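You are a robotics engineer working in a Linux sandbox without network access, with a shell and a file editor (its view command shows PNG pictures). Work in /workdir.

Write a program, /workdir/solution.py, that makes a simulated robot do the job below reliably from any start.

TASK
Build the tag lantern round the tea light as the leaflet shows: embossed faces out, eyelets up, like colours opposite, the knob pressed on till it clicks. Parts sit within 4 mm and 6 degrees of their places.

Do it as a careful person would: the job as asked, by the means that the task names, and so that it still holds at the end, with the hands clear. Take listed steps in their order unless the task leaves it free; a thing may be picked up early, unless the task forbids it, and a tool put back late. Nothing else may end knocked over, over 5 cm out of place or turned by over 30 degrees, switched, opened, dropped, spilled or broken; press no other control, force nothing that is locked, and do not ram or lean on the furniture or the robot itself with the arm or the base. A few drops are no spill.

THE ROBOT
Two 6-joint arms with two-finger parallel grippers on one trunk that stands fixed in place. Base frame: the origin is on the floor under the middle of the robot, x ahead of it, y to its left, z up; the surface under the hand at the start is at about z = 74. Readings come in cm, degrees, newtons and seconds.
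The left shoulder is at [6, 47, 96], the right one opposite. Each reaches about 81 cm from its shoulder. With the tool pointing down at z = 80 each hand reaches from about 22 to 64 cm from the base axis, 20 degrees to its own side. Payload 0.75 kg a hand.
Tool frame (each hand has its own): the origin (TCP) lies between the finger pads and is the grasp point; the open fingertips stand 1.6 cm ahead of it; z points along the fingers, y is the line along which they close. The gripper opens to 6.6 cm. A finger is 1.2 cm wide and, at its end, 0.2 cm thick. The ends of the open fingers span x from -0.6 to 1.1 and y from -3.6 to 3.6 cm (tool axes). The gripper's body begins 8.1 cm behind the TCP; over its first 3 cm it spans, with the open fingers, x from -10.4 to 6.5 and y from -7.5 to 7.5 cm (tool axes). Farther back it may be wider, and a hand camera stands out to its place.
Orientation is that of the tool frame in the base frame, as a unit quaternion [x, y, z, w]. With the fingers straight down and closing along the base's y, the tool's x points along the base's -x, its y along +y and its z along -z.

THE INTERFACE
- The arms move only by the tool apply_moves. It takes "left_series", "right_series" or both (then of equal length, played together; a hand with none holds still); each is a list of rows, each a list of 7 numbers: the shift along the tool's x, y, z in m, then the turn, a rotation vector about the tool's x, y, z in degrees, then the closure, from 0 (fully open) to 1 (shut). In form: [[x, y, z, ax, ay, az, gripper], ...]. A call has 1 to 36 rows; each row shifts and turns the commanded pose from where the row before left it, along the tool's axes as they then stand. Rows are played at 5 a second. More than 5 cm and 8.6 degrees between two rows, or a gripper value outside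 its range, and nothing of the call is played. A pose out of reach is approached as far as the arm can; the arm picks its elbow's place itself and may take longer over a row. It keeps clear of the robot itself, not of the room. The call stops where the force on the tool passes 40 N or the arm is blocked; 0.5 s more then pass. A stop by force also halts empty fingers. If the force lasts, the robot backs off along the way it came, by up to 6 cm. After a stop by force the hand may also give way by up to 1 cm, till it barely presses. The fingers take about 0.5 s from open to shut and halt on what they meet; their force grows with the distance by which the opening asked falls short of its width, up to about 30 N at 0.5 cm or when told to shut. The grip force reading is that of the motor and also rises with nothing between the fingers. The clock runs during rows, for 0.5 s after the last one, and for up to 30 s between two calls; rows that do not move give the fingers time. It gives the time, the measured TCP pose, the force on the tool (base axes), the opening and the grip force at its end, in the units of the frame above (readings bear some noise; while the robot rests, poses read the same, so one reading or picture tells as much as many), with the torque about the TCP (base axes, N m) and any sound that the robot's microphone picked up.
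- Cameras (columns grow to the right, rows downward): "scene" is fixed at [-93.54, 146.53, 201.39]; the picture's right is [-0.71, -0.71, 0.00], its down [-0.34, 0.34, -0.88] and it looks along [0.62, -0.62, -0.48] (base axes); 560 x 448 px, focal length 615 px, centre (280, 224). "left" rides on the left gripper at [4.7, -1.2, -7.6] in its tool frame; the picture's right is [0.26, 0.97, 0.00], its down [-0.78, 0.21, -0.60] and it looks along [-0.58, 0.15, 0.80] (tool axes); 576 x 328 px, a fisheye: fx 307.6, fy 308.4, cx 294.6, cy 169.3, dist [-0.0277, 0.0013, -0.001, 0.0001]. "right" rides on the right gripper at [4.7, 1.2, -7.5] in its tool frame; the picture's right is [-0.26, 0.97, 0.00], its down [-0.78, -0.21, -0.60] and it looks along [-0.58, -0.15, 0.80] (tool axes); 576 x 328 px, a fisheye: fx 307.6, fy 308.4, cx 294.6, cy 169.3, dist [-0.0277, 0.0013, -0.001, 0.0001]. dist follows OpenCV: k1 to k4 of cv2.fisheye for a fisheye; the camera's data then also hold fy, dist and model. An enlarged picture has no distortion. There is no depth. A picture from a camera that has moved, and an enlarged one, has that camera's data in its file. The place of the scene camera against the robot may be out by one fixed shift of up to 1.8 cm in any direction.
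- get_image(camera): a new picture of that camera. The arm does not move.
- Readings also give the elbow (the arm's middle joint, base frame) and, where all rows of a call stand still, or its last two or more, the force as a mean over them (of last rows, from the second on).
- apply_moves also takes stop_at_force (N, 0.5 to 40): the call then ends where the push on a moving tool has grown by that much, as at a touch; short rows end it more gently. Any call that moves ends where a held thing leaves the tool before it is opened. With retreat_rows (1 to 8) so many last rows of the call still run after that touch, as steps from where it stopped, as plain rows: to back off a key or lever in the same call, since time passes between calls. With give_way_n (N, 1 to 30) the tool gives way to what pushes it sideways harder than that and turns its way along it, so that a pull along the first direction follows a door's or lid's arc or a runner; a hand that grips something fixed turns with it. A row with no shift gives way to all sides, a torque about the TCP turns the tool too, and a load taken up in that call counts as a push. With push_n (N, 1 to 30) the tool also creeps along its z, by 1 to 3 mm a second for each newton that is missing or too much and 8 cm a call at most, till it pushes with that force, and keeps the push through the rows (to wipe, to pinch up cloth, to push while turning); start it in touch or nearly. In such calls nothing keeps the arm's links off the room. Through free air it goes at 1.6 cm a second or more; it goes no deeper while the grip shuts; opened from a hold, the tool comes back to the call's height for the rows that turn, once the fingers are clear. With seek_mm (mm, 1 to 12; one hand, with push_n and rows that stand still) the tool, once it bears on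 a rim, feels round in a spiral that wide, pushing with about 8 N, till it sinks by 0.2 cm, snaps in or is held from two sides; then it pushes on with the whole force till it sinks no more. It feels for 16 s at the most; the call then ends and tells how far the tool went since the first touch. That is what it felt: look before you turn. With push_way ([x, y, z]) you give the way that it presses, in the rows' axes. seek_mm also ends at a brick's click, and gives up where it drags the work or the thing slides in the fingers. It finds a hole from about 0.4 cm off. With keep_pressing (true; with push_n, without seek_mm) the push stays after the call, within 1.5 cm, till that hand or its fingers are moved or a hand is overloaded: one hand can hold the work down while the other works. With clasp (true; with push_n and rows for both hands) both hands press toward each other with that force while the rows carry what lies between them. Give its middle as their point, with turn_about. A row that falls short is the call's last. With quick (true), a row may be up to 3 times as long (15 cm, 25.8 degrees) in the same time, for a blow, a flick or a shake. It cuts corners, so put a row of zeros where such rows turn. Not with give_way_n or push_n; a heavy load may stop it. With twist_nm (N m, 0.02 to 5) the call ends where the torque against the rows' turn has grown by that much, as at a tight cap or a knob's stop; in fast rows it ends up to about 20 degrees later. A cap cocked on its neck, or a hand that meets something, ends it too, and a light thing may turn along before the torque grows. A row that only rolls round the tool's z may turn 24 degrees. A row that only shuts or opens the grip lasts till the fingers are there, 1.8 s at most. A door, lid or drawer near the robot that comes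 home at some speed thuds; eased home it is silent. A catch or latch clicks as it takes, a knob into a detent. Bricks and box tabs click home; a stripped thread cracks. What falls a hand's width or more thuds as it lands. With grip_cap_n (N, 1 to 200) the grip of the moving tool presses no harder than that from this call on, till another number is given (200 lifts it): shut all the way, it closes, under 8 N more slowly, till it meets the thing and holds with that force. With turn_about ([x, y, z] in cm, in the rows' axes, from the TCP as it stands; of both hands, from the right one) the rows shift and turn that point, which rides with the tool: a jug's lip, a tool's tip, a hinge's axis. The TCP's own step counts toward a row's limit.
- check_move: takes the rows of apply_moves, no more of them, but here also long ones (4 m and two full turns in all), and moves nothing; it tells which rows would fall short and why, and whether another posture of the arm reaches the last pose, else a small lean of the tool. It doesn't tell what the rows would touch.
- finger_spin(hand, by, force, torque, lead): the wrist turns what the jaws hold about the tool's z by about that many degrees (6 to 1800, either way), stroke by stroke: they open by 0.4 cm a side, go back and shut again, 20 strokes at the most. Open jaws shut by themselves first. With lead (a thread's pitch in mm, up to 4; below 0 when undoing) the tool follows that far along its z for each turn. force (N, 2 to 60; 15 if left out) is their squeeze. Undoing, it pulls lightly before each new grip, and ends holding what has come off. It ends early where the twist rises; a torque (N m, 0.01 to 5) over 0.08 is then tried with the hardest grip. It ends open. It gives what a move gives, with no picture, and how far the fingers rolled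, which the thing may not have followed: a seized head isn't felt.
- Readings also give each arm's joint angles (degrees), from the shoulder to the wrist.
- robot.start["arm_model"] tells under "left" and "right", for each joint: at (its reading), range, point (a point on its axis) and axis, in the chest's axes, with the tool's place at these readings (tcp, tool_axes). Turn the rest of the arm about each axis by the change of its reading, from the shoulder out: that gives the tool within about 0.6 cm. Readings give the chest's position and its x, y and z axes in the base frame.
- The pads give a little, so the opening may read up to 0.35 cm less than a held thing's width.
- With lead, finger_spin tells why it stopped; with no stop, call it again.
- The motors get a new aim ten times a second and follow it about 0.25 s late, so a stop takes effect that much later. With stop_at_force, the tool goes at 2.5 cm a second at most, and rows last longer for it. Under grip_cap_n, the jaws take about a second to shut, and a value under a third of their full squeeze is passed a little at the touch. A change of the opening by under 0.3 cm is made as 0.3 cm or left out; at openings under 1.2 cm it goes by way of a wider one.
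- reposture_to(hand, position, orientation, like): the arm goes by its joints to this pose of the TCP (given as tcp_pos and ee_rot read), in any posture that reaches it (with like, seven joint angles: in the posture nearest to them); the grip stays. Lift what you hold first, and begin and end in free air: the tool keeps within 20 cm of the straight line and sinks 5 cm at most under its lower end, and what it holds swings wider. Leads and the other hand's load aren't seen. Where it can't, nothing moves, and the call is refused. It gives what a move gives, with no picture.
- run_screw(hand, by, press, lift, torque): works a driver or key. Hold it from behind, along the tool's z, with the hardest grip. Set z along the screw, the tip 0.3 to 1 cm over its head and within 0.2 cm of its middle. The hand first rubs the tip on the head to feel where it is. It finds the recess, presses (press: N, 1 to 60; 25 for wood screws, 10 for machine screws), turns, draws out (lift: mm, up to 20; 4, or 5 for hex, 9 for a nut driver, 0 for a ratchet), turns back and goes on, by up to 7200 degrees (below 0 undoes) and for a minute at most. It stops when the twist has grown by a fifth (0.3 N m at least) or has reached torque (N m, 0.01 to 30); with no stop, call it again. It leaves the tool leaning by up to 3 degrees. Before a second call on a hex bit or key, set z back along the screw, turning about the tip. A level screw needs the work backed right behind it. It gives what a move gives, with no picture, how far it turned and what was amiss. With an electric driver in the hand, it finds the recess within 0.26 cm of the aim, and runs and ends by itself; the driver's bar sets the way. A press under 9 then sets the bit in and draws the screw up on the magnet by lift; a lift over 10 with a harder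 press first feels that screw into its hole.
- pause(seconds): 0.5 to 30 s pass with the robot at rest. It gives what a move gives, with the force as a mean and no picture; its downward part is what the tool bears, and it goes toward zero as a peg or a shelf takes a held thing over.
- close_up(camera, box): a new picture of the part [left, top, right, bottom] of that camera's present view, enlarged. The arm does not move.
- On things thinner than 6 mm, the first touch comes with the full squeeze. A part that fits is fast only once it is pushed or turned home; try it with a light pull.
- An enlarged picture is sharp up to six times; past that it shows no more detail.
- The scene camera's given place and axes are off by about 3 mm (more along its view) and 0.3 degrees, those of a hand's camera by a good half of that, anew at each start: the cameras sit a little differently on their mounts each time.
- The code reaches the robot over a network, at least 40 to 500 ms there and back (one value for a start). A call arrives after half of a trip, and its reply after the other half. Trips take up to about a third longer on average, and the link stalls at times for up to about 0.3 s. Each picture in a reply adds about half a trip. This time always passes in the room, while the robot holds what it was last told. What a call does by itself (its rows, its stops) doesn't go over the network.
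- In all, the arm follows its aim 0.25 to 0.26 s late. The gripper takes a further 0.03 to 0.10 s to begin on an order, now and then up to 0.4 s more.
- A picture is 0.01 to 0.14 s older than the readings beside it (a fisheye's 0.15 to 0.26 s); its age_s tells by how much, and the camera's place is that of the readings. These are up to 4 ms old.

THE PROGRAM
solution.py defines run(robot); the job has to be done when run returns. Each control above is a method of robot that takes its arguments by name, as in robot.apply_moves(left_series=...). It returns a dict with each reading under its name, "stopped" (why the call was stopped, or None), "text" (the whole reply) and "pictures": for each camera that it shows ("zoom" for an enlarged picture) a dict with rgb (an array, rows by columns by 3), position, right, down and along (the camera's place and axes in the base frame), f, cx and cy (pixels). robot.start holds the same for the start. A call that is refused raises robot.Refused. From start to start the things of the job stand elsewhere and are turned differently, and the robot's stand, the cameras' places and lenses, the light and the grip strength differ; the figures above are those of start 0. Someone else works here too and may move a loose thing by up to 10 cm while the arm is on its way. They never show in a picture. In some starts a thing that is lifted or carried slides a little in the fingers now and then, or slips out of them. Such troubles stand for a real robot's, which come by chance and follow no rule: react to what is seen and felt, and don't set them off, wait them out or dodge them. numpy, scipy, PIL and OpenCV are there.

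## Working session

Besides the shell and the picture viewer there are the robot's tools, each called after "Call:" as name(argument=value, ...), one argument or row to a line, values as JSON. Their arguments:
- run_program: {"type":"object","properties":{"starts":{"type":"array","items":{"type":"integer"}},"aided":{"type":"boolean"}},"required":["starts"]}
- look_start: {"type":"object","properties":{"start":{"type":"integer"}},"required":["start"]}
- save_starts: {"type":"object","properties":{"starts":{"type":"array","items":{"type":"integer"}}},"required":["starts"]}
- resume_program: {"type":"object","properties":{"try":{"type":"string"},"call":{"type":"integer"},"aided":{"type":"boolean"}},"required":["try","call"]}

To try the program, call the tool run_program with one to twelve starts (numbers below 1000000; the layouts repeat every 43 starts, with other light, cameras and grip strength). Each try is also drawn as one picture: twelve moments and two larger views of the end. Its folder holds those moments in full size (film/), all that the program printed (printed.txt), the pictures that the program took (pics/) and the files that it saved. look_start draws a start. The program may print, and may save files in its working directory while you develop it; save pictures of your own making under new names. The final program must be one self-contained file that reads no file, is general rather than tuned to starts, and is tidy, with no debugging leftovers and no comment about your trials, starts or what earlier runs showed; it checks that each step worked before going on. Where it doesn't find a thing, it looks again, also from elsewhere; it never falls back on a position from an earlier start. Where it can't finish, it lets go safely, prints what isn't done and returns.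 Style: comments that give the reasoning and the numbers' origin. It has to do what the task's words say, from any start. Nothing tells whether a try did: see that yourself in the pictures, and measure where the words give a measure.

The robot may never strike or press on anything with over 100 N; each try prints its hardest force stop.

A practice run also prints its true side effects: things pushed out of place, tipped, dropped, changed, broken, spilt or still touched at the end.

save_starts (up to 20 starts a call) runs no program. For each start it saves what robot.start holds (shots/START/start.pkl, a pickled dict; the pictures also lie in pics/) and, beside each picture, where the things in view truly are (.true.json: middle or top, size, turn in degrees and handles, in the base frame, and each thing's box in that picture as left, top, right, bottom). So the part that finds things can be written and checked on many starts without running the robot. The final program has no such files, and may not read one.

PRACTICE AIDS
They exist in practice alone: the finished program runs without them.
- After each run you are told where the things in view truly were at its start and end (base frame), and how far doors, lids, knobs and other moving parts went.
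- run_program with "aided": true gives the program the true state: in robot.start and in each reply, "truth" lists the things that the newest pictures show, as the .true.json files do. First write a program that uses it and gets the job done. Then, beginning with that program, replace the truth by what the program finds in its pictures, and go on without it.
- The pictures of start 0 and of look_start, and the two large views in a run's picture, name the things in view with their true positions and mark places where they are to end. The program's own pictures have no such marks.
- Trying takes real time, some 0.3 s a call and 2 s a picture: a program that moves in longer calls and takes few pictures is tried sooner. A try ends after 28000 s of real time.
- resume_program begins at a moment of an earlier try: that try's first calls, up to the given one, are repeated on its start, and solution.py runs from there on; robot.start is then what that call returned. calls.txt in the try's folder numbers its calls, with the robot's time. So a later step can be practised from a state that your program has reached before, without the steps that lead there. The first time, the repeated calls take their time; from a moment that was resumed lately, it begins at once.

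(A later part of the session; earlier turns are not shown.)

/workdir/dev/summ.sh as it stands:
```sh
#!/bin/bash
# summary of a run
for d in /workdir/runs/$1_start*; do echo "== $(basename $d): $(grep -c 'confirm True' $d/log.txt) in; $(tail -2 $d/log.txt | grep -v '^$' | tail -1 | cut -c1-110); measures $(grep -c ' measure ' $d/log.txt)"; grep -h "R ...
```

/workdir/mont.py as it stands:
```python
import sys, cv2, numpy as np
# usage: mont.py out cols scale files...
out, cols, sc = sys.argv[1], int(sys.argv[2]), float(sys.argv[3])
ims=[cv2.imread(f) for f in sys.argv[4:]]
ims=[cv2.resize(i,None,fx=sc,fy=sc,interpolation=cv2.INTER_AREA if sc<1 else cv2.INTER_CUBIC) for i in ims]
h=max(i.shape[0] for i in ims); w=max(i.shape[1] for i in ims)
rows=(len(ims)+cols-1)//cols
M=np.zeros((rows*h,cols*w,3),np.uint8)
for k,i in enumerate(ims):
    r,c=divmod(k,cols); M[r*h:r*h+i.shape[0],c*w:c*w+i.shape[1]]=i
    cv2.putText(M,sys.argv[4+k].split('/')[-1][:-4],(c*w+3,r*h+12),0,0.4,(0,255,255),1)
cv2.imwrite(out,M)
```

Call:
run_program(
  starts=[27,109,115,88,93,113,114,133,140,146,151,158],
  aided=true,
)

```text
start 27: the program ran to its end; ended at 1412 s after 762 calls; force stops 0; side effects: none; picture: runs/037_start27/film.png
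truly, at the start (base frame, cm): lantern foot middle [40.5, -0.3, 75.1], turned -148.0 degrees; battery tea light middle [36.8, 15.9, 76.6], turned -101.0 degrees; grooved post middle [53.4, 34.0, 81.5], turned -86.0 degrees; grooved post middle [53.8, 28.1, 81.5], turned -86.0 degrees; grooved post middle [54.3, 22.1, 81.5], turned -86.0 degrees; grooved post middle [54.8, 16.1, 81.5], turned -86.0 degrees; pink pierced tag middle [46.1, -22.7, 80.2], turned -89.0 degrees; teal pierced tag middle [46.2, -33.7, 80.2], turned -89.0 degrees; pink pierced tag middle [52.2, -33.7, 80.2], turned -89.0 degrees; teal pierced tag middle [52.1, -22.7, 80.2], turned -89.0 degrees; lantern top frame middle [42.3, 34.7, 75.8], turned 10.0 degrees; copper roof middle [31.9, -14.0, 77.1], turned -59.0 degrees; roof knob middle [47.9, -43.2, 75.1], turned -122.0 degrees; lantern tag board middle [42.2, -28.3, 75.5], turned -89.0 degrees; lantern post board middle [45.6, 24.4, 75.1], turned -86.0 degrees
truly, at the end (base frame, cm): lantern foot middle [35.5, -6.4, 75.1], turned -169.0 degrees; battery tea light middle [35.6, -6.4, 77.5], turned -171.0 degrees; grooved post middle [31.9, -3.8, 81.3], turned -170.0 degrees; grooved post middle [38.1, -2.7, 81.3], turned -169.0 degrees; grooved post middle [33.0, -10.1, 81.3], turned -169.0 degrees; grooved post middle [39.2, -8.9, 81.3], turned -170.0 degrees; pink pierced tag middle [38.6, -5.8, 81.6], turned 101.0 degrees; teal pierced tag middle [36.2, -9.4, 81.6], turned 11.0 degrees; pink pierced tag middle [32.5, -6.9, 81.6], turned -79.0 degrees; teal pierced tag middle [35.0, -3.3, 81.6], turned -169.0 degrees; lantern top frame middle [35.6, -6.3, 87.7], turned 10.0 degrees; copper roof middle [35.6, -6.4, 90.0], turned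 10.0 degrees; roof knob middle [35.6, -6.4, 92.9], turned 126.0 degrees; lantern tag board middle [42.1, -28.3, 75.5], turned -90.0 degrees; lantern post board middle [45.1, 24.4, 75.1], turned -86.0 degrees

start 109: the program ran to its end; ended at 1736 s after 1000 calls; force stops 0; side effects: none; picture: runs/037_start109/film.png
truly, at the start (base frame, cm): lantern foot middle [46.7, -1.9, 75.1], turned 5.0 degrees; battery tea light middle [53.5, 13.7, 76.3], turned 42.0 degrees; grooved post middle [52.0, 33.1, 81.5], turned -102.0 degrees; grooved post middle [50.7, 27.2, 81.5], turned -102.0 degrees; grooved post middle [49.5, 21.4, 81.5], turned -102.0 degrees; grooved post middle [48.2, 15.5, 81.5], turned -102.0 degrees; pink pierced tag middle [44.0, -23.0, 80.2], turned -90.0 degrees; teal pierced tag middle [44.0, -34.0, 80.2], turned -90.0 degrees; pink pierced tag middle [50.0, -34.0, 80.2], turned -90.0 degrees; teal pierced tag middle [50.0, -23.0, 80.2], turned -90.0 degrees; lantern top frame middle [38.0, 38.0, 76.0], turned 91.0 degrees; copper roof middle [30.8, -16.6, 77.4], turned -6.0 degrees; roof knob middle [44.7, -45.9, 75.1], turned 115.0 degrees; lantern tag board middle [40.0, -28.5, 75.5], turned -90.0 degrees; lantern post board middle [41.8, 26.1, 75.1], turned -102.0 degrees; lantern leaflet middle [71.1, -1.9, 87.3], turned -87.0 degrees
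truly, at the end (base frame, cm): lantern foot middle [35.3, -6.8, 75.1], turned 11.0 degrees; grooved post middle [31.6, -4.3, 81.3], turned -79.0 degrees; grooved post middle [37.8, -3.1, 81.3], turned -168.0 degrees; grooved post middle [32.8, -10.5, 81.3], turned -169.0 degrees; grooved post middle [39.0, -9.3, 81.3], turned -79.0 degrees; teal pierced tag middle [36.0, -9.8, 81.6], turned 11.0 degrees; pink pierced tag middle [32.2, -7.4, 81.6], turned -79.0 degrees; teal pierced tag middle [34.6, -3.7, 81.6], turned -169.0 degrees; lantern top frame middle [35.3, -6.8, 87.7], turned -79.0 degrees; copper roof middle [35.4, -6.8, 90.0], turned -79.0 degrees; roof knob middle [35.4, -6.8, 92.9], turned -121.0 degrees; lantern tag board middle [39.6, -28.5, 75.5], turned -90.0 degrees; lantern post board middle [41.4, 26.1, 75.1], turned -103.0 degrees
roof: the roof has slipped out of the fingers; trying again
knob: the knob isn't where it should be; trying again

start 115: the program ran to its end; ended at 1155 s after 737 calls; force stops 0; side effects: none; picture: runs/037_start115/film.png
truly, at the start (base frame, cm): lantern foot middle [39.1, -8.3, 75.1], turned -149.0 degrees; battery tea light middle [44.4, 2.9, 76.6], turned 143.0 degrees; grooved post middle [55.0, 25.2, 81.5], turned -85.0 degrees; grooved post middle [55.6, 19.2, 81.5], turned -85.0 degrees; grooved post middle [56.1, 13.2, 81.5], turned -85.0 degrees; grooved post middle [56.6, 7.3, 81.5], turned -85.0 degrees; pink pierced tag middle [47.4, -31.3, 80.2], turned -87.0 degrees; teal pierced tag middle [48.1, -42.2, 80.2], turned -87.0 degrees; pink pierced tag middle [54.1, -41.9, 80.2], turned -87.0 degrees; teal pierced tag middle [53.4, -30.9, 80.2], turned -87.0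 degrees; lantern top frame middle [41.1, 26.8, 75.8], turned 16.0 degrees; copper roof middle [32.4, -26.5, 77.5], turned -178.0 degrees; roof knob middle [38.4, -52.9, 75.1], turned 154.0 degrees; lantern post board middle [47.4, 15.5, 75.1], turned -85.0 degrees; lantern tag board middle [43.8, -37.0, 75.5], turned -87.0 degrees
truly, at the end (base frame, cm): lantern foot middle [34.7, -6.6, 75.1], turned -171.0 degrees; grooved post middle [31.1, -3.9, 81.3], turned -171.0 degrees; grooved post middle [37.3, -2.9, 81.3], turned -171.0 degrees; grooved post middle [32.1, -10.2, 81.3], turned -171.0 degrees; grooved post middle [38.3, -9.2, 81.3], turned -171.0 degrees; pink pierced tag middle [35.3, -9.6, 81.6], turned 9.0 degrees; pink pierced tag middle [34.2, -3.4, 81.6], turned -171.0 degrees; teal pierced tag middle [31.6, -7.0, 81.6], turned -81.0 degrees; lantern top frame middle [34.8, -6.6, 87.7], turned 99.0 degrees; copper roof middle [34.8, -6.6, 90.0], turned -81.0 degrees; roof knob middle [34.8, -6.6, 92.9], turned 45.0 degrees; lantern tag board middle [43.7, -37.0, 75.5], turned -87.0 degrees; lantern post board middle [47.2, 15.4, 75.1], turned -85.0 degrees

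start 88: the program ran to its end; ended at 1392 s after 876 calls; force stops 0; side effects: none; picture: runs/037_start88/film.png
truly, at the start (base frame, cm): lantern foot middle [51.3, 2.7, 75.1], turned -148.0 degrees; battery tea light middle [39.8, 12.5, 76.3], turned 160.0 degrees; grooved post middle [53.5, 35.5, 81.5], turned -90.0 degrees; grooved post middle [53.5, 29.5, 81.5], turned -90.0 degrees; grooved post middle [53.5, 23.5, 81.5], turned -90.0 degrees; grooved post middle [53.5, 17.5, 81.5], turned -90.0 degrees; pink pierced tag middle [48.7, -20.9, 80.2], turned -85.0 degrees; teal pierced tag middle [49.7, -31.8, 80.2], turned -85.0 degrees; pink pierced tag middle [55.7, -31.3, 80.2], turned -85.0 degrees; teal pierced tag middle [54.7, -20.3, 80.2], turned -85.0 degrees; lantern top frame middle [46.8, 29.5, 75.8], turned -88.0 degrees; copper roof middle [34.2, -16.1, 77.5], turned -107.0 degrees; roof knob middle [44.0, -43.0, 75.1], turned 13.0 degrees; lantern tag board middle [45.2, -26.7, 75.5], turned -85.0 degrees; lantern post board middle [45.0, 26.5, 75.1], turned -90.0 degrees
truly, at the end (base frame, cm): lantern foot middle [35.7, -6.9, 75.1], turned -170.0 degrees; grooved post middle [32.0, -4.4, 81.3], turned -170.0 degrees; grooved post middle [38.3, -3.2, 81.3], turned -170.0 degrees; grooved post middle [33.2, -10.6, 81.3], turned -170.0 degrees; grooved post middle [39.4, -9.5, 81.3], turned -170.0 degrees; pink pierced tag middle [36.3, -10.0, 81.6], turned 9.0 degrees; pink pierced tag middle [35.2, -3.8, 81.6], turned -169.0 degrees; teal pierced tag middle [32.6, -7.4, 81.6], turned -80.0 degrees; lantern top frame middle [35.8, -6.9, 87.7], turned -170.0 degrees; copper roof middle [35.8, -7.0, 90.0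], turned -170.0 degrees; roof knob middle [35.8, -7.0, 92.9], turned 105.0 degrees; lantern post board middle [44.7, 26.4, 75.1], turned -90.0 degrees; lantern tag board middle [45.1, -26.7, 75.5], turned -85.0 degrees

start 93: the program ran to its end; ended at 25 s after 19 calls; force stops 0; side effects: none; picture: runs/037_start93/film.png
truly, at the start (base frame, cm): lantern foot middle [34.9, -2.2, 75.1], turned 35.0 degrees; battery tea light middle [47.2, 12.2, 76.3], turned -179.0 degrees; grooved post middle [48.5, 35.5, 81.5], turned -90.0 degrees; grooved post middle [48.5, 29.5, 81.5], turned -90.0 degrees; grooved post middle [48.5, 23.5, 81.5], turned -90.0 degrees; grooved post middle [48.5, 17.5, 81.5], turned -90.0 degrees; pink pierced tag middle [42.7, -21.2, 80.2], turned -86.0 degrees; teal pierced tag middle [43.4, -32.2, 80.2], turned -86.0 degrees; pink pierced tag middle [49.4, -31.8, 80.2], turned -86.0 degrees; teal pierced tag middle [48.7, -20.8, 80.2], turned -86.0 degrees; lantern top frame middle [41.2, 39.7, 75.5], turned 94.0 degrees; copper roof middle [33.6, -16.3, 77.5], turned 112.0 degrees; roof knob middle [35.1, -29.4, 75.9], turned 141.0 degrees; lantern tag board middle [39.1, -27.0, 75.5], turned -86.0 degrees; lantern post board middle [40.0, 26.5, 75.1], turned -90.0 degrees; lantern leaflet middle [71.4, -2.6, 87.3], turned -76.0 degrees
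truly, at the end (base frame, cm): lantern foot middle [34.9, -2.2, 75.1], turned 35.0 degrees; battery tea light middle [47.2, 12.2, 76.3], turned -179.0 degrees; grooved post middle [48.5, 35.5, 81.5], turned -90.0 degrees; grooved post middle [48.5, 29.5, 81.5], turned -90.0 degrees; grooved post middle [48.5, 23.5, 81.5], turned -90.0 degrees; grooved post middle [48.5, 17.5, 81.5], turned -90.0 degrees; pink pierced tag middle [42.7, -21.2, 80.2], turned -86.0 degrees; teal pierced tag middle [43.4, -32.2, 80.2], turned -86.0 degrees; pink pierced tag middle [49.4, -31.8, 80.2], turned -86.0 degrees; teal pierced tag middle [48.7, -20.8, 80.2], turned -86.0 degrees; lantern top frame middle [41.2, 39.7, 75.5], turned 94.0 degrees; copper roof middle [33.6, -16.3, 77.5], turned 112.0 degrees; roof knob middle [35.1, -29.4, 75.9], turned 141.0 degrees; lantern leaflet middle [71.4, -2.6, 87.3], turned -76.0 degrees; lantern post board middle [40.0, 26.5, 75.1], turned -90.0 degrees; lantern tag board middle [39.1, -27.0, 75.5], turned -86.0 degrees

start 113: the program ran to its end; ended at 1483 s after 1006 calls; force stops 0; side effects: none; picture: runs/037_start113/film.png
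truly, at the start (base frame, cm): lantern foot middle [40.5, -0.3, 75.1], turned -148.0 degrees; battery tea light middle [36.8, 15.9, 76.6], turned -101.0 degrees; grooved post middle [53.4, 34.0, 81.5], turned -86.0 degrees; grooved post middle [53.9, 28.0, 81.5], turned -86.0 degrees; grooved post middle [54.3, 22.1, 81.5], turned -86.0 degrees; grooved post middle [54.8, 16.1, 81.5], turned -86.0 degrees; pink pierced tag middle [46.1, -22.7, 80.2], turned -89.0 degrees; teal pierced tag middle [46.2, -33.7, 80.2], turned -89.0 degrees; pink pierced tag middle [52.2, -33.7, 80.2], turned -89.0 degrees; teal pierced tag middle [52.1, -22.7, 80.2], turned -89.0 degrees; lantern top frame middle [42.4, 34.7, 75.8], turned 10.0 degrees; copper roof middle [31.9, -14.0, 77.1], turned -59.0 degrees; roof knob middle [47.9, -43.2, 75.1], turned -122.0 degrees; lantern tag board middle [42.2, -28.3, 75.5], turned -89.0 degrees; lantern post board middle [45.6, 24.4, 75.1], turned -86.0 degrees
truly, at the end (base frame, cm): lantern foot middle [36.0, -5.9, 75.1], turned -170.0 degrees; battery tea light middle [36.0, -6.0, 77.5], turned -175.0 degrees; grooved post middle [32.3, -3.4, 81.3], turned -169.0 degrees; grooved post middle [38.5, -2.3, 81.3], turned -170.0 degrees; grooved post middle [33.4, -9.6, 81.3], turned -169.0 degrees; grooved post middle [39.7, -8.5, 81.3], turned -170.0 degrees; teal pierced tag middle [36.6, -9.1, 81.6], turned 10.0 degrees; pink pierced tag middle [32.9, -6.5, 81.6], turned -79.0 degrees; teal pierced tag middle [35.4, -2.8, 81.6], turned -169.0 degrees; lantern top frame middle [36.0, -6.0, 87.7], turned 11.0 degrees; copper roof middle [36.0, -6.0, 90.0], turned 12.0 degrees; roof knob middle [36.0, -6.0, 92.9], turned 129.0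 degrees; lantern tag board middle [42.1, -28.3, 75.5], turned -90.0 degrees; lantern post board middle [45.3, 24.3, 75.1], turned -86.0 degrees

start 114: the program ran to its end; ended at 1084 s after 705 calls; force stops 0; side effects: lantern post is still touched; lantern post is still touched; lantern tag is still touched; picture: runs/037_start114/film.png
truly, at the start (base frame, cm): lantern foot middle [48.1, 2.8, 75.1], turned 140.0 degrees; battery tea light middle [44.3, 21.6, 76.6], turned -73.0 degrees; grooved post middle [53.5, 35.5, 81.5], turned -90.0 degrees; grooved post middle [53.5, 29.5, 81.5], turned -90.0 degrees; grooved post middle [53.5, 23.5, 81.5], turned -90.0 degrees; grooved post middle [53.5, 17.5, 81.5], turned -90.0 degrees; pink pierced tag middle [46.2, -20.8, 80.2], turned -79.0 degrees; teal pierced tag middle [48.2, -31.6, 80.2], turned -79.0 degrees; pink pierced tag middle [54.1, -30.5, 80.2], turned -79.0 degrees; teal pierced tag middle [52.1, -19.6, 80.2], turned -79.0 degrees; lantern top frame middle [42.6, 32.1, 76.1], turned 59.0 degrees; copper roof middle [35.7, -14.6, 77.4], turned 137.0 degrees; roof knob middle [49.9, -38.5, 75.9], turned -44.0 degrees; lantern post board middle [45.0, 26.5, 75.1], turned -90.0 degrees; lantern tag board middle [43.2, -26.9, 75.5], turned -79.0 degrees
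truly, at the end (base frame, cm): lantern foot middle [24.3, -38.9, 74.9], turned 1.0 degrees; battery tea light middle [23.4, -39.0, 77.1], turned -155.0 degrees; grooved post middle [25.2, -35.7, 81.9], turned -89.0 degrees; grooved post middle [22.7, -41.5, 81.8], turned 88.0 degrees; grooved post middle [19.4, -35.9, 79.7], turned 91.0 degrees; grooved post middle [19.4, -42.0, 79.8], turned 90.0 degrees; pink pierced tag middle [30.9, -40.7, 99.9], turned 19.0 degrees; teal pierced tag middle [48.2, -31.6, 80.2], turned -79.0 degrees; pink pierced tag middle [22.2, -35.8, 81.1], turned -179.0 degrees; teal pierced tag middle [52.0, -19.6, 80.2], turned -80.0 degrees; lantern top frame middle [42.5, 32.1, 76.1], turned 59.0 degrees; copper roof middle [40.2, -35.6, 77.4], turned 89.0 degrees; roof knob middle [49.9, -38.5, 75.9], turned -44.0 degrees; lantern post board middle [44.9, 26.5, 75.1], turned -90.0 degrees; lantern tag board middle [43.2, -26.9, 75.5], turned -79.0 degrees; lantern leaflet middle [78.6, 4.6, 87.3], turned -86.0 degrees
tag: the foot isn't where it should be; trying again
tag: the foot isn't where it should be; trying again
tag: the foot isn't where it should be; trying again
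tag: the foot isn't where it should be; trying again
tag: the foot isn't where it should be; trying again
tag: the foot isn't where it should be; trying again
tag: the foot isn't where it should be; trying again
tag: the foot isn't where it should be; trying again
tag: the foot isn't where it should be; trying again
tag: the foot isn't where it should be; trying again
tag: the foot isn't where it should be; trying again
tag: the foot isn't where it should be; trying again

start 133: the program ran to its end; ended at 1051 s after 685 calls; force stops 0; side effects: none; picture: runs/037_start133/film.png
truly, at the start (base frame, cm): lantern foot middle [50.0, -4.3, 75.1], turned -173.0 degrees; battery tea light middle [34.0, 12.8, 76.3], turned -173.0 degrees; grooved post middle [56.6, 34.2, 81.5], turned -95.0 degrees; grooved post middle [56.2, 28.2, 81.5], turned -95.0 degrees; grooved post middle [55.7, 22.2, 81.5], turned -95.0 degrees; grooved post middle [55.2, 16.2, 81.5], turned -95.0 degrees; pink pierced tag middle [48.7, -21.8, 80.2], turned -95.0 degrees; teal pierced tag middle [47.7, -32.8, 80.2], turned -95.0 degrees; pink pierced tag middle [53.7, -33.3, 80.2], turned -95.0 degrees; teal pierced tag middle [54.7, -22.3, 80.2], turned -95.0 degrees; lantern top frame middle [48.5, 31.7, 76.0], turned -24.0 degrees; copper roof middle [30.3, -19.5, 77.1], turned -179.0 degrees; roof knob middle [40.0, -29.0, 75.9], turned 149.0 degrees; lantern tag board middle [44.2, -26.9, 75.5], turned -95.0 degrees; lantern post board middle [47.5, 25.9, 75.1], turned -95.0 degrees
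truly, at the end (base frame, cm): lantern foot middle [35.1, -5.8, 75.1], turned -170.0 degrees; battery tea light middle [35.2, -5.8, 77.5], turned -180.0 degrees; grooved post middle [31.5, -3.2, 81.3], turned -171.0 degrees; grooved post middle [37.7, -2.1, 81.3], turned -170.0 degrees; grooved post middle [32.5, -9.5, 81.3], turned -170.0 degrees; grooved post middle [38.8, -8.4, 81.3], turned -170.0 degrees; teal pierced tag middle [35.7, -8.9, 81.6], turned 10.0 degrees; pink pierced tag middle [32.0, -6.4, 81.6], turned -80.0 degrees; teal pierced tag middle [34.6, -2.7, 81.6], turned -170.0 degrees; lantern top frame middle [35.1, -5.8, 87.7], turned -80.0 degrees; copper roof middle [35.2, -5.9, 90.0], turned -170.0 degrees; roof knob middle [35.2, -5.9, 92.9], turned 161.0 degrees; lantern tag board middle [44.0, -26.9, 75.5], turned -95.0 degrees; lantern post board middle [47.1, 25.7, 75.1], turned -95.0 degrees

start 140: the program ran to its end; ended at 1327 s after 835 calls; force stops 0; side effects: none; picture: runs/037_start140/film.png
truly, at the start (base frame, cm): lantern foot middle [51.2, -3.2, 75.1], turned -156.0 degrees; battery tea light middle [48.5, 17.7, 76.6], turned -167.0 degrees; grooved post middle [55.3, 29.7, 81.5], turned -94.0 degrees; grooved post middle [54.8, 23.8, 81.5], turned -94.0 degrees; grooved post middle [54.3, 17.8, 81.5], turned -94.0 degrees; grooved post middle [53.9, 11.8, 81.5], turned -94.0 degrees; pink pierced tag middle [48.4, -27.8, 80.2], turned -88.0 degrees; teal pierced tag middle [48.8, -38.8, 80.2], turned -88.0 degrees; pink pierced tag middle [54.8, -38.6, 80.2], turned -88.0 degrees; teal pierced tag middle [54.4, -27.6, 80.2], turned -88.0 degrees; lantern top frame middle [45.9,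 32.0, 75.8], turned -20.0 degrees; copper roof middle [35.4, -19.6, 77.2], turned 76.0 degrees; roof knob middle [44.7, -42.3, 75.9], turned 135.0 degrees; lantern tag board middle [44.6, -33.5, 75.5], turned -88.0 degrees; inking leaflet middle [68.1, 86.0, 85.3], turned -90.0 degrees
truly, at the end (base frame, cm): lantern foot middle [34.5, -5.4, 75.1], turned -169.0 degrees; grooved post middle [30.8, -2.9, 81.3], turned -168.0 degrees; grooved post middle [37.0, -1.7, 81.3], turned -168.0 degrees; grooved post middle [32.1, -9.1, 81.3], turned -169.0 degrees; grooved post middle [38.3, -7.9, 81.3], turned -168.0 degrees; pink pierced tag middle [35.2, -8.4, 81.6], turned 12.0 degrees; pink pierced tag middle [33.9, -2.3, 81.6], turned -169.0 degrees; teal pierced tag middle [31.5, -6.0, 81.6], turned -79.0 degrees; lantern top frame middle [34.6, -5.4, 87.7], turned 12.0 degrees; copper roof middle [34.6, -5.4, 90.0], turned 12.0 degrees; roof knob middle [34.6, -5.4, 92.9], turned 172.0 degrees; lantern tag board middle [44.2, -33.5, 75.5], turned -88.0 degrees; lantern post board middle [45.7, 21.4, 75.1], turned -94.0 degrees

start 146: the program ran to its end; ended at 1191 s after 784 calls; force stops 0; side effects: none; picture: runs/037_start146/film.png
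truly, at the start (base frame, cm): lantern foot middle [53.3, -3.3, 75.1], turned -138.0 degrees; battery tea light middle [34.7, 16.4, 76.6], turned -161.0 degrees; grooved post middle [57.0, 28.0, 81.5], turned -94.0 degrees; grooved post middle [56.6, 22.0, 81.5], turned -94.0 degrees; grooved post middle [56.1, 16.0, 81.5], turned -94.0 degrees; grooved post middle [55.7, 10.1, 81.5], turned -94.0 degrees; pink pierced tag middle [47.6, -27.5, 80.2], turned -89.0 degrees; teal pierced tag middle [47.8, -38.5, 80.2], turned -89.0 degrees; pink pierced tag middle [53.8, -38.3, 80.2], turned -89.0 degrees; teal pierced tag middle [53.6, -27.3, 80.2], turned -89.0 degrees; lantern top frame middle [41.8, 31.9, 75.8], turned 30.0 degrees; copper roof middle [36.8, -46.1, 77.4], turned 138.0 degrees; roof knob middle [44.1, -36.1, 75.9], turned -70.0 degrees; lantern tag board middle [43.7, -33.0, 75.5], turned -89.0 degrees; lantern leaflet middle [76.2, -11.5, 87.3], turned -92.0 degrees; lantern post board middle [47.9, 19.7, 75.1], turned -94.0 degrees
truly, at the end (base frame, cm): lantern foot middle [34.8, -6.3, 75.1], turned -170.0 degrees; battery tea light middle [34.9, -6.3, 77.5], turned -173.0 degrees; grooved post middle [31.2, -3.7, 81.3], turned -170.0 degrees; grooved post middle [37.4, -2.6, 81.3], turned -170.0 degrees; grooved post middle [32.2, -9.9, 81.3], turned -170.0 degrees; grooved post middle [38.5, -8.8, 81.3], turned -170.0 degrees; teal pierced tag middle [35.3, -9.4, 81.6], turned 10.0 degrees; pink pierced tag middle [31.7, -6.8, 81.6], turned -80.0 degrees; teal pierced tag middle [34.3, -3.2, 81.6], turned -170.0 degrees; lantern top frame middle [34.8, -6.3, 87.7], turned 100.0 degrees; copper roof middle [34.8, -6.3, 90.0], turned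 -171.0 degrees; roof knob middle [34.8, -6.3, 92.9], turned -33.0 degrees; lantern tag board middle [43.4, -33.0, 75.5], turned -89.0 degrees; lantern post board middle [47.6, 19.6, 75.1], turned -94.0 degrees

start 151: the program ran to its end; ended at 1247 s after 827 calls; force stops 0; side effects: none; picture: runs/037_start151/film.png
truly, at the start (base frame, cm): lantern foot middle [52.9, -1.3, 75.1], turned -114.0 degrees; battery tea light middle [45.3, 13.5, 76.6], turned -29.0 degrees; grooved post middle [53.7, 32.9, 81.5], turned -87.0 degrees; grooved post middle [54.0, 26.9, 81.5], turned -87.0 degrees; grooved post middle [54.4, 20.9, 81.5], turned -87.0 degrees; grooved post middle [54.7, 14.9, 81.5], turned -87.0 degrees; pink pierced tag middle [48.3, -20.3, 80.2], turned -84.0 degrees; teal pierced tag middle [49.5, -31.3, 80.2], turned -84.0 degrees; pink pierced tag middle [55.5, -30.6, 80.2], turned -84.0 degrees; teal pierced tag middle [54.3, -19.7, 80.2], turned -84.0 degrees; lantern top frame middle [45.7, 28.9, 76.0], turned -176.0 degrees; copper roof middle [32.9, -33.9, 77.4], turned 179.0 degrees; roof knob middle [51.4, -37.8, 75.9], turned -142.0 degrees; lantern tag board middle [44.9, -26.2, 75.5], turned -84.0 degrees; lantern post board middle [45.7, 23.4, 75.1], turned -87.0 degrees
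truly, at the end (base frame, cm): lantern foot middle [35.2, -6.4, 75.1], turned -81.0 degrees; battery tea light middle [35.1, -6.4, 77.5], turned -51.0 degrees; grooved post middle [31.5, -3.8, 81.3], turned -171.0 degrees; grooved post middle [37.8, -2.7, 81.3], turned -170.0 degrees; grooved post middle [32.6, -10.0, 81.3], turned -171.0 degrees; grooved post middle [38.8, -9.0, 81.3], turned -171.0 degrees; teal pierced tag middle [35.7, -9.5, 81.6], turned 9.0 degrees; pink pierced tag middle [32.1, -6.9, 81.6], turned -81.0 degrees; teal pierced tag middle [34.7, -3.3, 81.6], turned -171.0 degrees; lantern top frame middle [35.2, -6.4, 87.7], turned 99.0 degrees; copper roof middle [35.2, -6.4, 90.0], turned -171.0 degrees; roof knob middle [35.2, -6.4, 92.9], turned -69.0 degrees; lantern tag board middle [44.6, -26.3, 75.5], turned -84.0 degrees; lantern post board middle [45.2, 23.4, 75.1], turned -87.0 degrees

start 158: the program ran to its end; ended at 1115 s after 732 calls; force stops 0; side effects: none; picture: runs/037_start158/film.png
truly, at the start (base frame, cm): lantern foot middle [39.1, -8.3, 75.1], turned -149.0 degrees; battery tea light middle [44.4, 2.9, 76.6], turned 143.0 degrees; grooved post middle [55.0, 25.2, 81.5], turned -85.0 degrees; grooved post middle [55.6, 19.2, 81.5], turned -85.0 degrees; grooved post middle [56.1, 13.2, 81.5], turned -85.0 degrees; grooved post middle [56.6, 7.3, 81.5], turned -85.0 degrees; pink pierced tag middle [47.4, -31.3, 80.2], turned -87.0 degrees; teal pierced tag middle [48.1, -42.2, 80.2], turned -87.0 degrees; pink pierced tag middle [54.1, -41.9, 80.2], turned -87.0 degrees; teal pierced tag middle [53.4, -30.9, 80.2], turned -87.0 degrees; lantern top frame middle [41.1, 26.8,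 75.8], turned 16.0 degrees; copper roof middle [32.4, -26.5, 77.5], turned -178.0 degrees; roof knob middle [38.4, -52.9, 75.1], turned 154.0 degrees; lantern tag board middle [43.8, -37.0, 75.5], turned -87.0 degrees; lantern post board middle [47.4, 15.5, 75.1], turned -85.0 degrees
truly, at the end (base frame, cm): lantern foot middle [34.9, -5.9, 75.1], turned -170.0 degrees; battery tea light middle [34.9, -6.0, 77.5], turned 112.0 degrees; grooved post middle [31.3, -3.3, 81.3], turned -170.0 degrees; grooved post middle [37.5, -2.3, 81.3], turned -170.0 degrees; grooved post middle [32.3, -9.6, 81.3], turned -171.0 degrees; grooved post middle [38.6, -8.5, 81.3], turned -171.0 degrees; teal pierced tag middle [35.5, -9.0, 81.6], turned 9.0 degrees; pink pierced tag middle [31.9, -6.5, 81.6], turned -81.0 degrees; teal pierced tag middle [34.5, -2.8, 81.6], turned -170.0 degrees; lantern top frame middle [35.0, -5.9, 87.7], turned 99.0 degrees; copper roof middle [35.1, -6.0, 90.0], turned -171.0 degrees; roof knob middle [35.1, -6.0, 92.9], turned 42.0 degrees; lantern tag board middle [43.4, -37.0, 75.5], turned -87.0 degrees; lantern post board middle [46.9, 15.6, 75.1], turned -85.0 degrees
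```

```bash
cd /workdir; dev/summ.sh 037 200 8; tail -22 runs/037_start93/log.txt | cut -c1-200;  grep -n -m1 RECOVER runs/037_start114/log.txt; N=$(grep -n -m1 RECOVER runs/037_start114/log.txt | cut -d: -f1); sed -n $((N-45)),$((N+8))p runs/037_start114/log.txt | grep -v "  side 0" | cut -c1-300
```

```text
== 037_start109: 12 in; 1000 1160s ALL DONE; measures 46
 123  150s plan NONE tea light
 123  150s plan NONE tea light
 742  892s !! RECOVER roof Slipped('the roof has slipped out of the fingers') ['keep_trying:236', '<lambda>:224', 'place:260', 'lift:181', 'line:263', 'follow:230', 'play:209']
 806  965s plan NONE knob
 806  965s plan NONE knob
 810  972s !! RECOVER knob Lost("the knob isn't where it should be") ['keep_trying:236', '<lambda>:224', 'place:253', 'make_way:282', 'lay_anew:242', 'take:169']
 844 1014s plan NONE knob
 844 1014s plan NONE knob
996:snap 
== 037_start113: 12 in; 1006 1130s ALL DONE; measures 66
1002:snap 
== 037_start114: 6 in; load.Trouble: the tag could not be put in its place; measures 31
 544  617s !! RECOVER tag Lost("the foot isn't where it should be") ['keep_trying:236', '<lambda>:224', 'place:261', 'insert:332', 'measure:332', 'side_views:321']
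 560  669s !! RECOVER tag Lost("the foot isn't where it should be") ['keep_trying:232', 'recover:294', 'find_lantern:148']
 574  706s !! RECOVER tag Lost("the foot isn't where it should be") ['keep_trying:232', 'recover:294', 'find_lantern:148']
 588  748s !! RECOVER tag Lost("the foot isn't where it should be") ['keep_trying:232', 'recover:294', 'find_lantern:148']
 603  790s !! RECOVER tag Lost("the foot isn't where it should be") ['keep_trying:232', 'recover:294', 'find_lantern:148']
 618  829s !! RECOVER tag Lost("the foot isn't where it should be") ['keep_trying:232', 'recover:294', 'find_lantern:148']
 632  858s !! RECOVER tag Lost("the foot isn't where it should be") ['keep_trying:232', 'recover:294', 'find_lantern:148']
 647  889s !! RECOVER tag Lost("the foot isn't where it should be") ['keep_trying:232', 'recover:294', 'find_lantern:148']

== 037_start115: 12 in;  737  879s ALL DONE; measures 38
733:snap 
== 037_start133: 12 in;  685  802s ALL DONE; measures 34
681:snap 
== 037_start140: 12 in;  835  982s ALL DONE; measures 50
831:snap 
== 037_start146: 12 in;  784  900s ALL DONE; measures 42
780:snap 
== 037_start151: 12 in;  827  910s ALL DONE; measures 40
823:snap 
== 037_start158: 12 in;  732  839s ALL DONE; measures 36
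728:snap 
== 037_start27: 12 in;  762  985s ALL DONE; measures 38
758:snap 
== 037_start88: 12 in;  876 1022s ALL DONE; measures 48
872:snap 
== 037_start93: 0 in; load.Lost: the foot isn't where it should be; measures 0

  11   14s   examine foot [40.  -1.5] share 0.22
  14   19s   examine foot [36.  -7.5] share 0.25
  15   20s   examine foot [ 44.5 -21.5] share 0.24
  18   23s   examine foot [ 66. -16.] share 0.29
  19   24s   examine foot [63.5 12. ] share 0.34
  19   24s Traceback (most recent call last):
  File "solution.py", line 5, in run
    c=Builder(robot); c.build(); c.clear_hands(); log('ALL DONE')
                      ~~~~~~~^^
  File "/workdir/src/p70_build.py", line 39, in build
    self.survey()
    ~~~~~~~~~~~^^
  File "/workdir/src/p55_survey.py", line 77, in survey
    self.calibrate()
    ~~~~~~~~~~~~~~^^
  File "/workdir/src/p55_survey.py", line 118, in calibrate
    self.sight_foot(arm, slant, swing, bool(sightings))
    ~~~~~~~~~~~~~~~^^^^^^^^^^^^^^^^^^^^^^^^^^^^^^^^^^^^
  File "/workdir/src/p55_survey.py", line 139, in sight_foot
    raise Lost(self.foot)
load.Lost: the foot isn't where it should be

207: 544  617s !! RECOVER tag Lost("the foot isn't where it should be") ['keep_trying:236', '<lambda>:224', 'place:261', 'insert:332', 'measure:332', 'side_views:321']
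 444  487s   measure rel [-0.15  0.37  1.34] [ 1.5 -0.3 -1. ] grooves [[0.09, 2.8], [0.2, -3.68]] own/side 0.89/224 1.00/109 sup [0.93, 0.83, 0.73, 0.97, 0.9, 0.92] pads [0.01 0.03 0.71] [ 0.2 -0.3  0.1] tops [[0.07, -0.21], [-0.03, -0.02]]
 446  489s   touchy line miss [ 0.02  0.01  0.03 -0.08 -0.06  0.05] F [5.3, 7.8, 1.7] 
 450  495s   measure rel [0.05 0.06 0.28] [ 0.2 -0.2 -0.5] grooves [[-0.07, 3.14], [-0.03, -3.27]] own/side 0.90/228 0.98/130 sup [0.94, 0.86, 0.73, 0.96, 0.87, 0.93] pads [0.01 0.03 0.73] [ 0.1 -0.3  0.1] tops [[0.13, -0.13], [-0.02, -0.02]]
 454  498s   lined up [[-0.0, 0.6], [-0.0, 0.6]] rel [-0.05  0.01  0.39] [-0.2  0.3  0. ]
 455  499s   dipped rel [-0.19  0.15  0.02] [0.2 0.3 0. ] F [-2.2, -2.5, 6.1]
 456  500s   touchy line miss [ 0.02 -0.18 -0.19 -0.58 -0.02  0.1 ] F [0.1, 0.6, -3.0] 
 460  505s   measure rel [-0.25  0.47  1.24] [0.5 0.4 1.1] grooves [[0.31, 2.63], [0.19, -3.62]] own/side 0.85/222 1.00/111 sup [0.93, 0.86, 0.94, 0.98, 0.9, 0.9] pads [0.01 0.03 0.71] [ 0.2 -0.4  0.1] tops [[0.0, 0.03], [-0.03, -0.02]]
 462  507s   touchy line miss [ 0.25 -0.24  0.23 -0.1  -0.68  0.1 ] F [0.2, 0.0, 2.7] 
 466  513s   measure rel [-0.28  0.33  0.54] [0.4 0.5 0.6] grooves [[0.32, 2.81], [0.26, -3.49]] own/side 0.89/220 0.97/123 sup [0.93, 0.87, 0.94, 0.97, 0.86, 0.92] pads [0.02 0.04 0.67] [ 0.2 -0.4  0.1] tops [[-0.03, -0.01], [-0.02, -0.01]]
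 483  522s   lined up [[-0.5, -0.1], [-0.5, -0.1]] rel [-0.1  -0.06  0.39] [-0.4  0.4 -0. ]
 484  523s   dipped rel [-0.05  0.09 -0.68] [ 0.6 -0.2  0. ] F [-1.5, -3.0, 0.1]
 488  528s   measure rel [-0.04  0.07 -0.7 ] [ 0.5 -0.3 -0.3] grooves [[0.02, 3.1], [0.05, -3.24]] own/side 0.90/210 0.95/122 sup [0.93, 0.81, 0.92, 0.97, 0.88, 0.92] pads [0.01 0.03 0.71] [ 0.2 -0.4  0.1] tops [[-0.01, -0.06], [-0.05, -0.01]]
 489  530s   touchy line miss [ 0.02  0.04  0.05 -0.13 -0.03  0.17] F [5.0, 7.3, 0.3] 
 490  532s   touchy line miss [-0.01 -0.    0.3   0.27 -0.27 -0.13] F [0.5, 0.0, 2.3] 
 494  538s   measure rel [-0.06 -0.02 -6.7 ] [-0.2  0.2 -0.3] grooves [[0.02, 3.14], [0.05, -3.13]] own/side 0.90/110 0.80/74 sup [0.94, 0.92, 0.96, 0.96, 0.88, 0.86] pads [-0.    0.03  0.75] [ 0.1 -0.3  0.1] tops [[0.01, 0.03], [-0.01, 0.01]]
 495  540s   touchy line miss [ 0.1  -0.    0.31 -0.06 -0.35  0.09] F [-0.6, -0.3, 2.5] 
 501  547s confirm True [-0.01 -0.04  0.01] [ 0.1  0.  -0. ] [  0.96 162.  ] tag at [32.31 -6.35 81.61] yaw -166 tilt 0.1 | err [0.31 1.15 0.01] yaw 3 true tilt 90
 501  547s == checkpoint 07
 501  547s plan right tag pick lean 0 toward 93 x [-0.2   0.98  0.  ] seat lean 0 toward 80 x [ 0.24 -0.97 -0.  ] [38.43 -4.87 76.2 ] tilt 0 q [ 32.  33.  82.   2.  67. 113.] [ 51.  41.  64.   2.  77. -51.]
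 509  555s   at grip [  0.87 130.  ] tag at [ 46.33 -19.81  80.22] yaw -168 tilt 0.3 | err [0.23 0.99 0.02] yaw 1 true tilt 90
 510  555s   settled [-0.53 -0.29  0.24] mm
 511  556s took [  0.47 134.  ] open 0.11 F [2.8, 1.7, 1.1] tag at [ 46.32 -19.86  80.25] yaw -168 tilt 0.2 | err [0.22 0.94 0.05] yaw 1 true tilt 90
 512  557s   touchy line miss [ 0.03  0.03 -0.25 -0.08  0.29  0.04] F [0.9, -0.6, -4.0] 
 521  574s   measure rel [0.68 0.48 1.86] [-0.5  0.2  1.8] grooves [[-0.79, -3.58], [-0.59, 2.7]] own/side 0.88/140 0.77/123 sup [0.9, 0.97, 0.95, 0.96, 0.94, 0.83] pads [-0.    0.01  0.12] [0.  0.3 0. ] tops [[-0.0, -0.01], [-0.0, -0.02]]
 523  575s   touchy line miss [ 0.06 -0.01  0.25 -0.01 -0.28  0.01] F [2.2, 3.5, 1.8] 
 527  579s   measure rel [ 0.09 -0.04  0.54] [-0.1 -0.3  0.1] grooves [[-0.1, -3.11], [-0.09, 3.19]] own/side 0.91/137 0.81/144 sup [0.89, 0.96, 0.94, 0.88, 0.93, 0.86] pads [-0.    0.01  0.12] [0.  0.3 0. ] tops [[-0.01, -0.01], [-0.0, -0.01]]
 529  580s   lined up [[0.3, -0.8], [0.1, -0.8]] rel [ 0.08 -0.03  0.45] [-0.1 -0.3  0.1]
 530  581s   dipped rel [-0.01 -0.23 -0.77] [-0.9  0.3  0.2] F [0.0, -0.3, 3.7]
 534  589s   measure rel [ 0.01 -0.12 -0.75] [-0.8  0.4 -0.1] grooves [[-0.0, -3.08], [-0.01, 3.34]] own/side 0.92/114 0.81/149 sup [0.86, 0.96, 0.92, 0.91, 0.94, 0.86] pads [0.01 0.02 0.05] [0.1 0.2 0. ] tops [[-0.02, -0.16], [-0.04, -0.03]]
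 535  591s   touchy line miss [-0.09 -0.08 -0.18 -0.29  0.17  0.17] F [7.2, 8.6, 0.6] 
 536  593s   touchy line miss [-0.17 -0.25 -0.19 -0.16 -0.04  0.33] F [1.8, 0.6, 2.5] 
 540  601s   measure rel [-0.15 -0.3  -7.23] [-0.5  0.   0.3] grooves [[0.13, -3.04], [0.17, 3.52]] own/side 0.90/70 0.74/112 sup [0.85, 0.59, 0.87, 0.92, 0.98, 0.8] pads [-0.   -0.01  0.15] [0.1 0.4 0.3] tops [[-0.03, -0.14], [-0.01, 0.14]]
 541  605s   touchy line miss [ 0.13 -0.2   0.72  0.23 -0.44 -0.12] F [0.0, -0.8, 9.5] 
 542  609s   touchy line miss [-0.06 -0.15 -0.31 -0.44 -0.02  0.03] F [-5.5, -7.3, -4.4] 
 544  617s !! RECOVER tag Lost("the foot isn't where it should be") ['keep_trying:236', '<lambda>:224', 'place:261', 'insert:332', 'measure:332', 'side_views:321']
 544  618s == checkpoint rec544
 544  618s    support [   0.08 1145.  ]
 545  620s   touchy line miss [ 0.09 -0.07 -0.35 -0.47 -0.05 -0.08] F [-6.2, -8.7, -5.9] 
 560  669s !! RECOVER tag Lost("the foot isn't where it should be") ['keep_trying:232', 'recover:294', 'find_lantern:148']
 560  669s == checkpoint rec560
 560  669s    support [  0.01 572.  ]
 574  706s !! RECOVER tag Lost("the foot isn't where it should be") ['keep_trying:232', 'recover:294', 'find_lantern:148']
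 574  706s == checkpoint rec574
```

View /workdir/runs/037_start114/film.png

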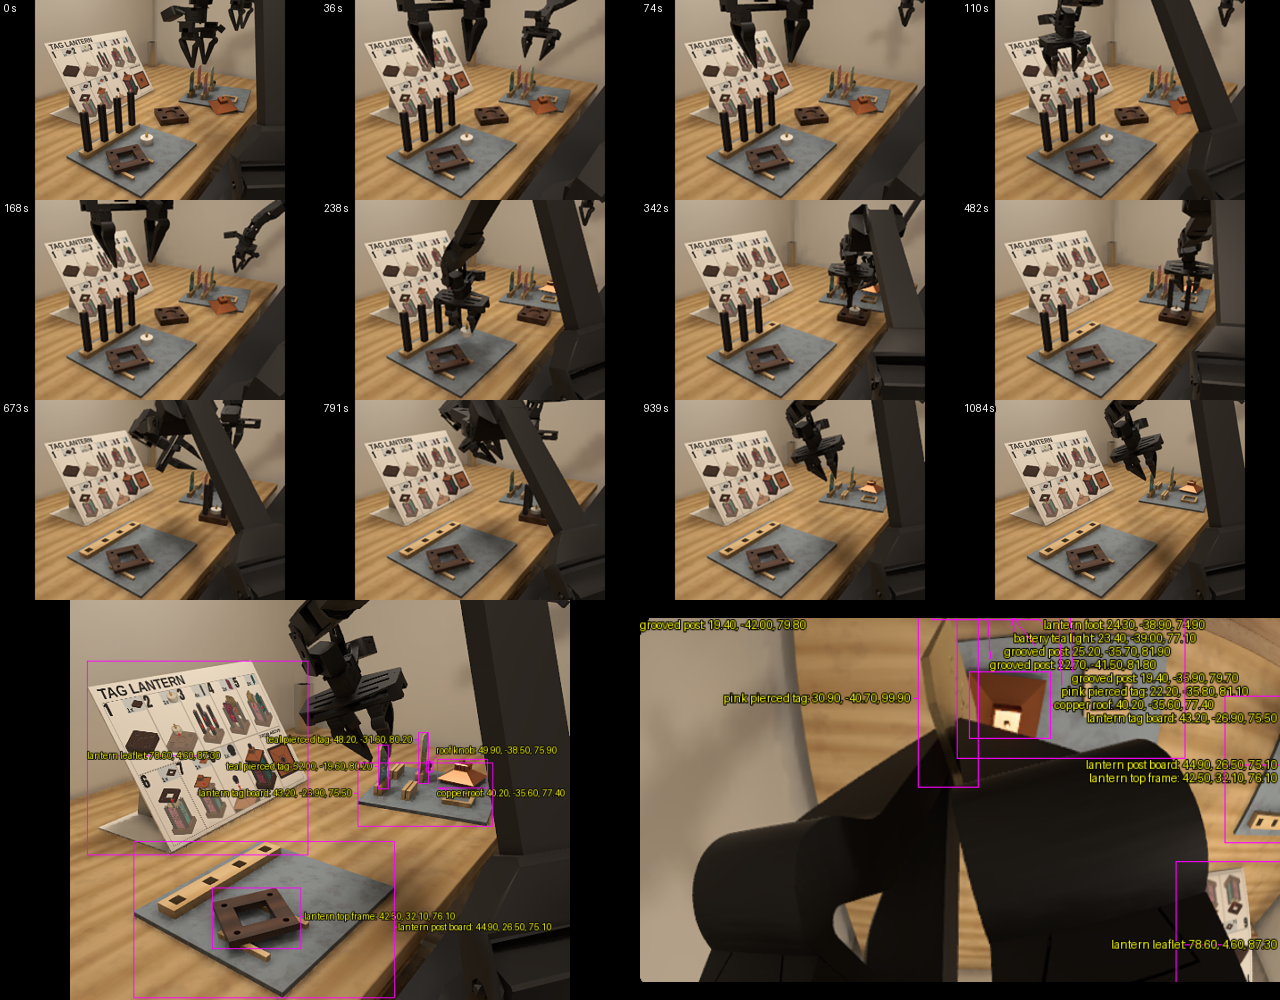

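```bash
cd /workdir; python mont.py /tmp/a.png 1 0.8 runs/037_start114/v0527* runs/037_start114/v0534* runs/037_start114/v0540* runs/037_start114/v0544*; head -12 runs/037_start93/log.txt | cut -c1-200; python mont.py /tmp/b.png 4 0.7 runs/037_start93/pics/*left.png runs/037_start93/v00*
```

```text
   1    1s mount left [  1. 178.] [ 0.08 -0.01 -0.19]
   2    2s mount right [  0.99 178.  ] [ 0.22 -0.01 -0.01]
   6    7s   examine foot [36.5 -3. ] share 0.31
   7    9s   examine foot [33. -5.] share 0.31
  10   13s   examine foot [ 46.  -21.5] share 0.36
  11   14s   examine foot [40.  -1.5] share 0.22
  14   19s   examine foot [36.  -7.5] share 0.25
  15   20s   examine foot [ 44.5 -21.5] share 0.24
  18   23s   examine foot [ 66. -16.] share 0.29
  19   24s   examine foot [63.5 12. ] share 0.34
  19   24s Traceback (most recent call last):
  File "solution.py", line 5, in run
```

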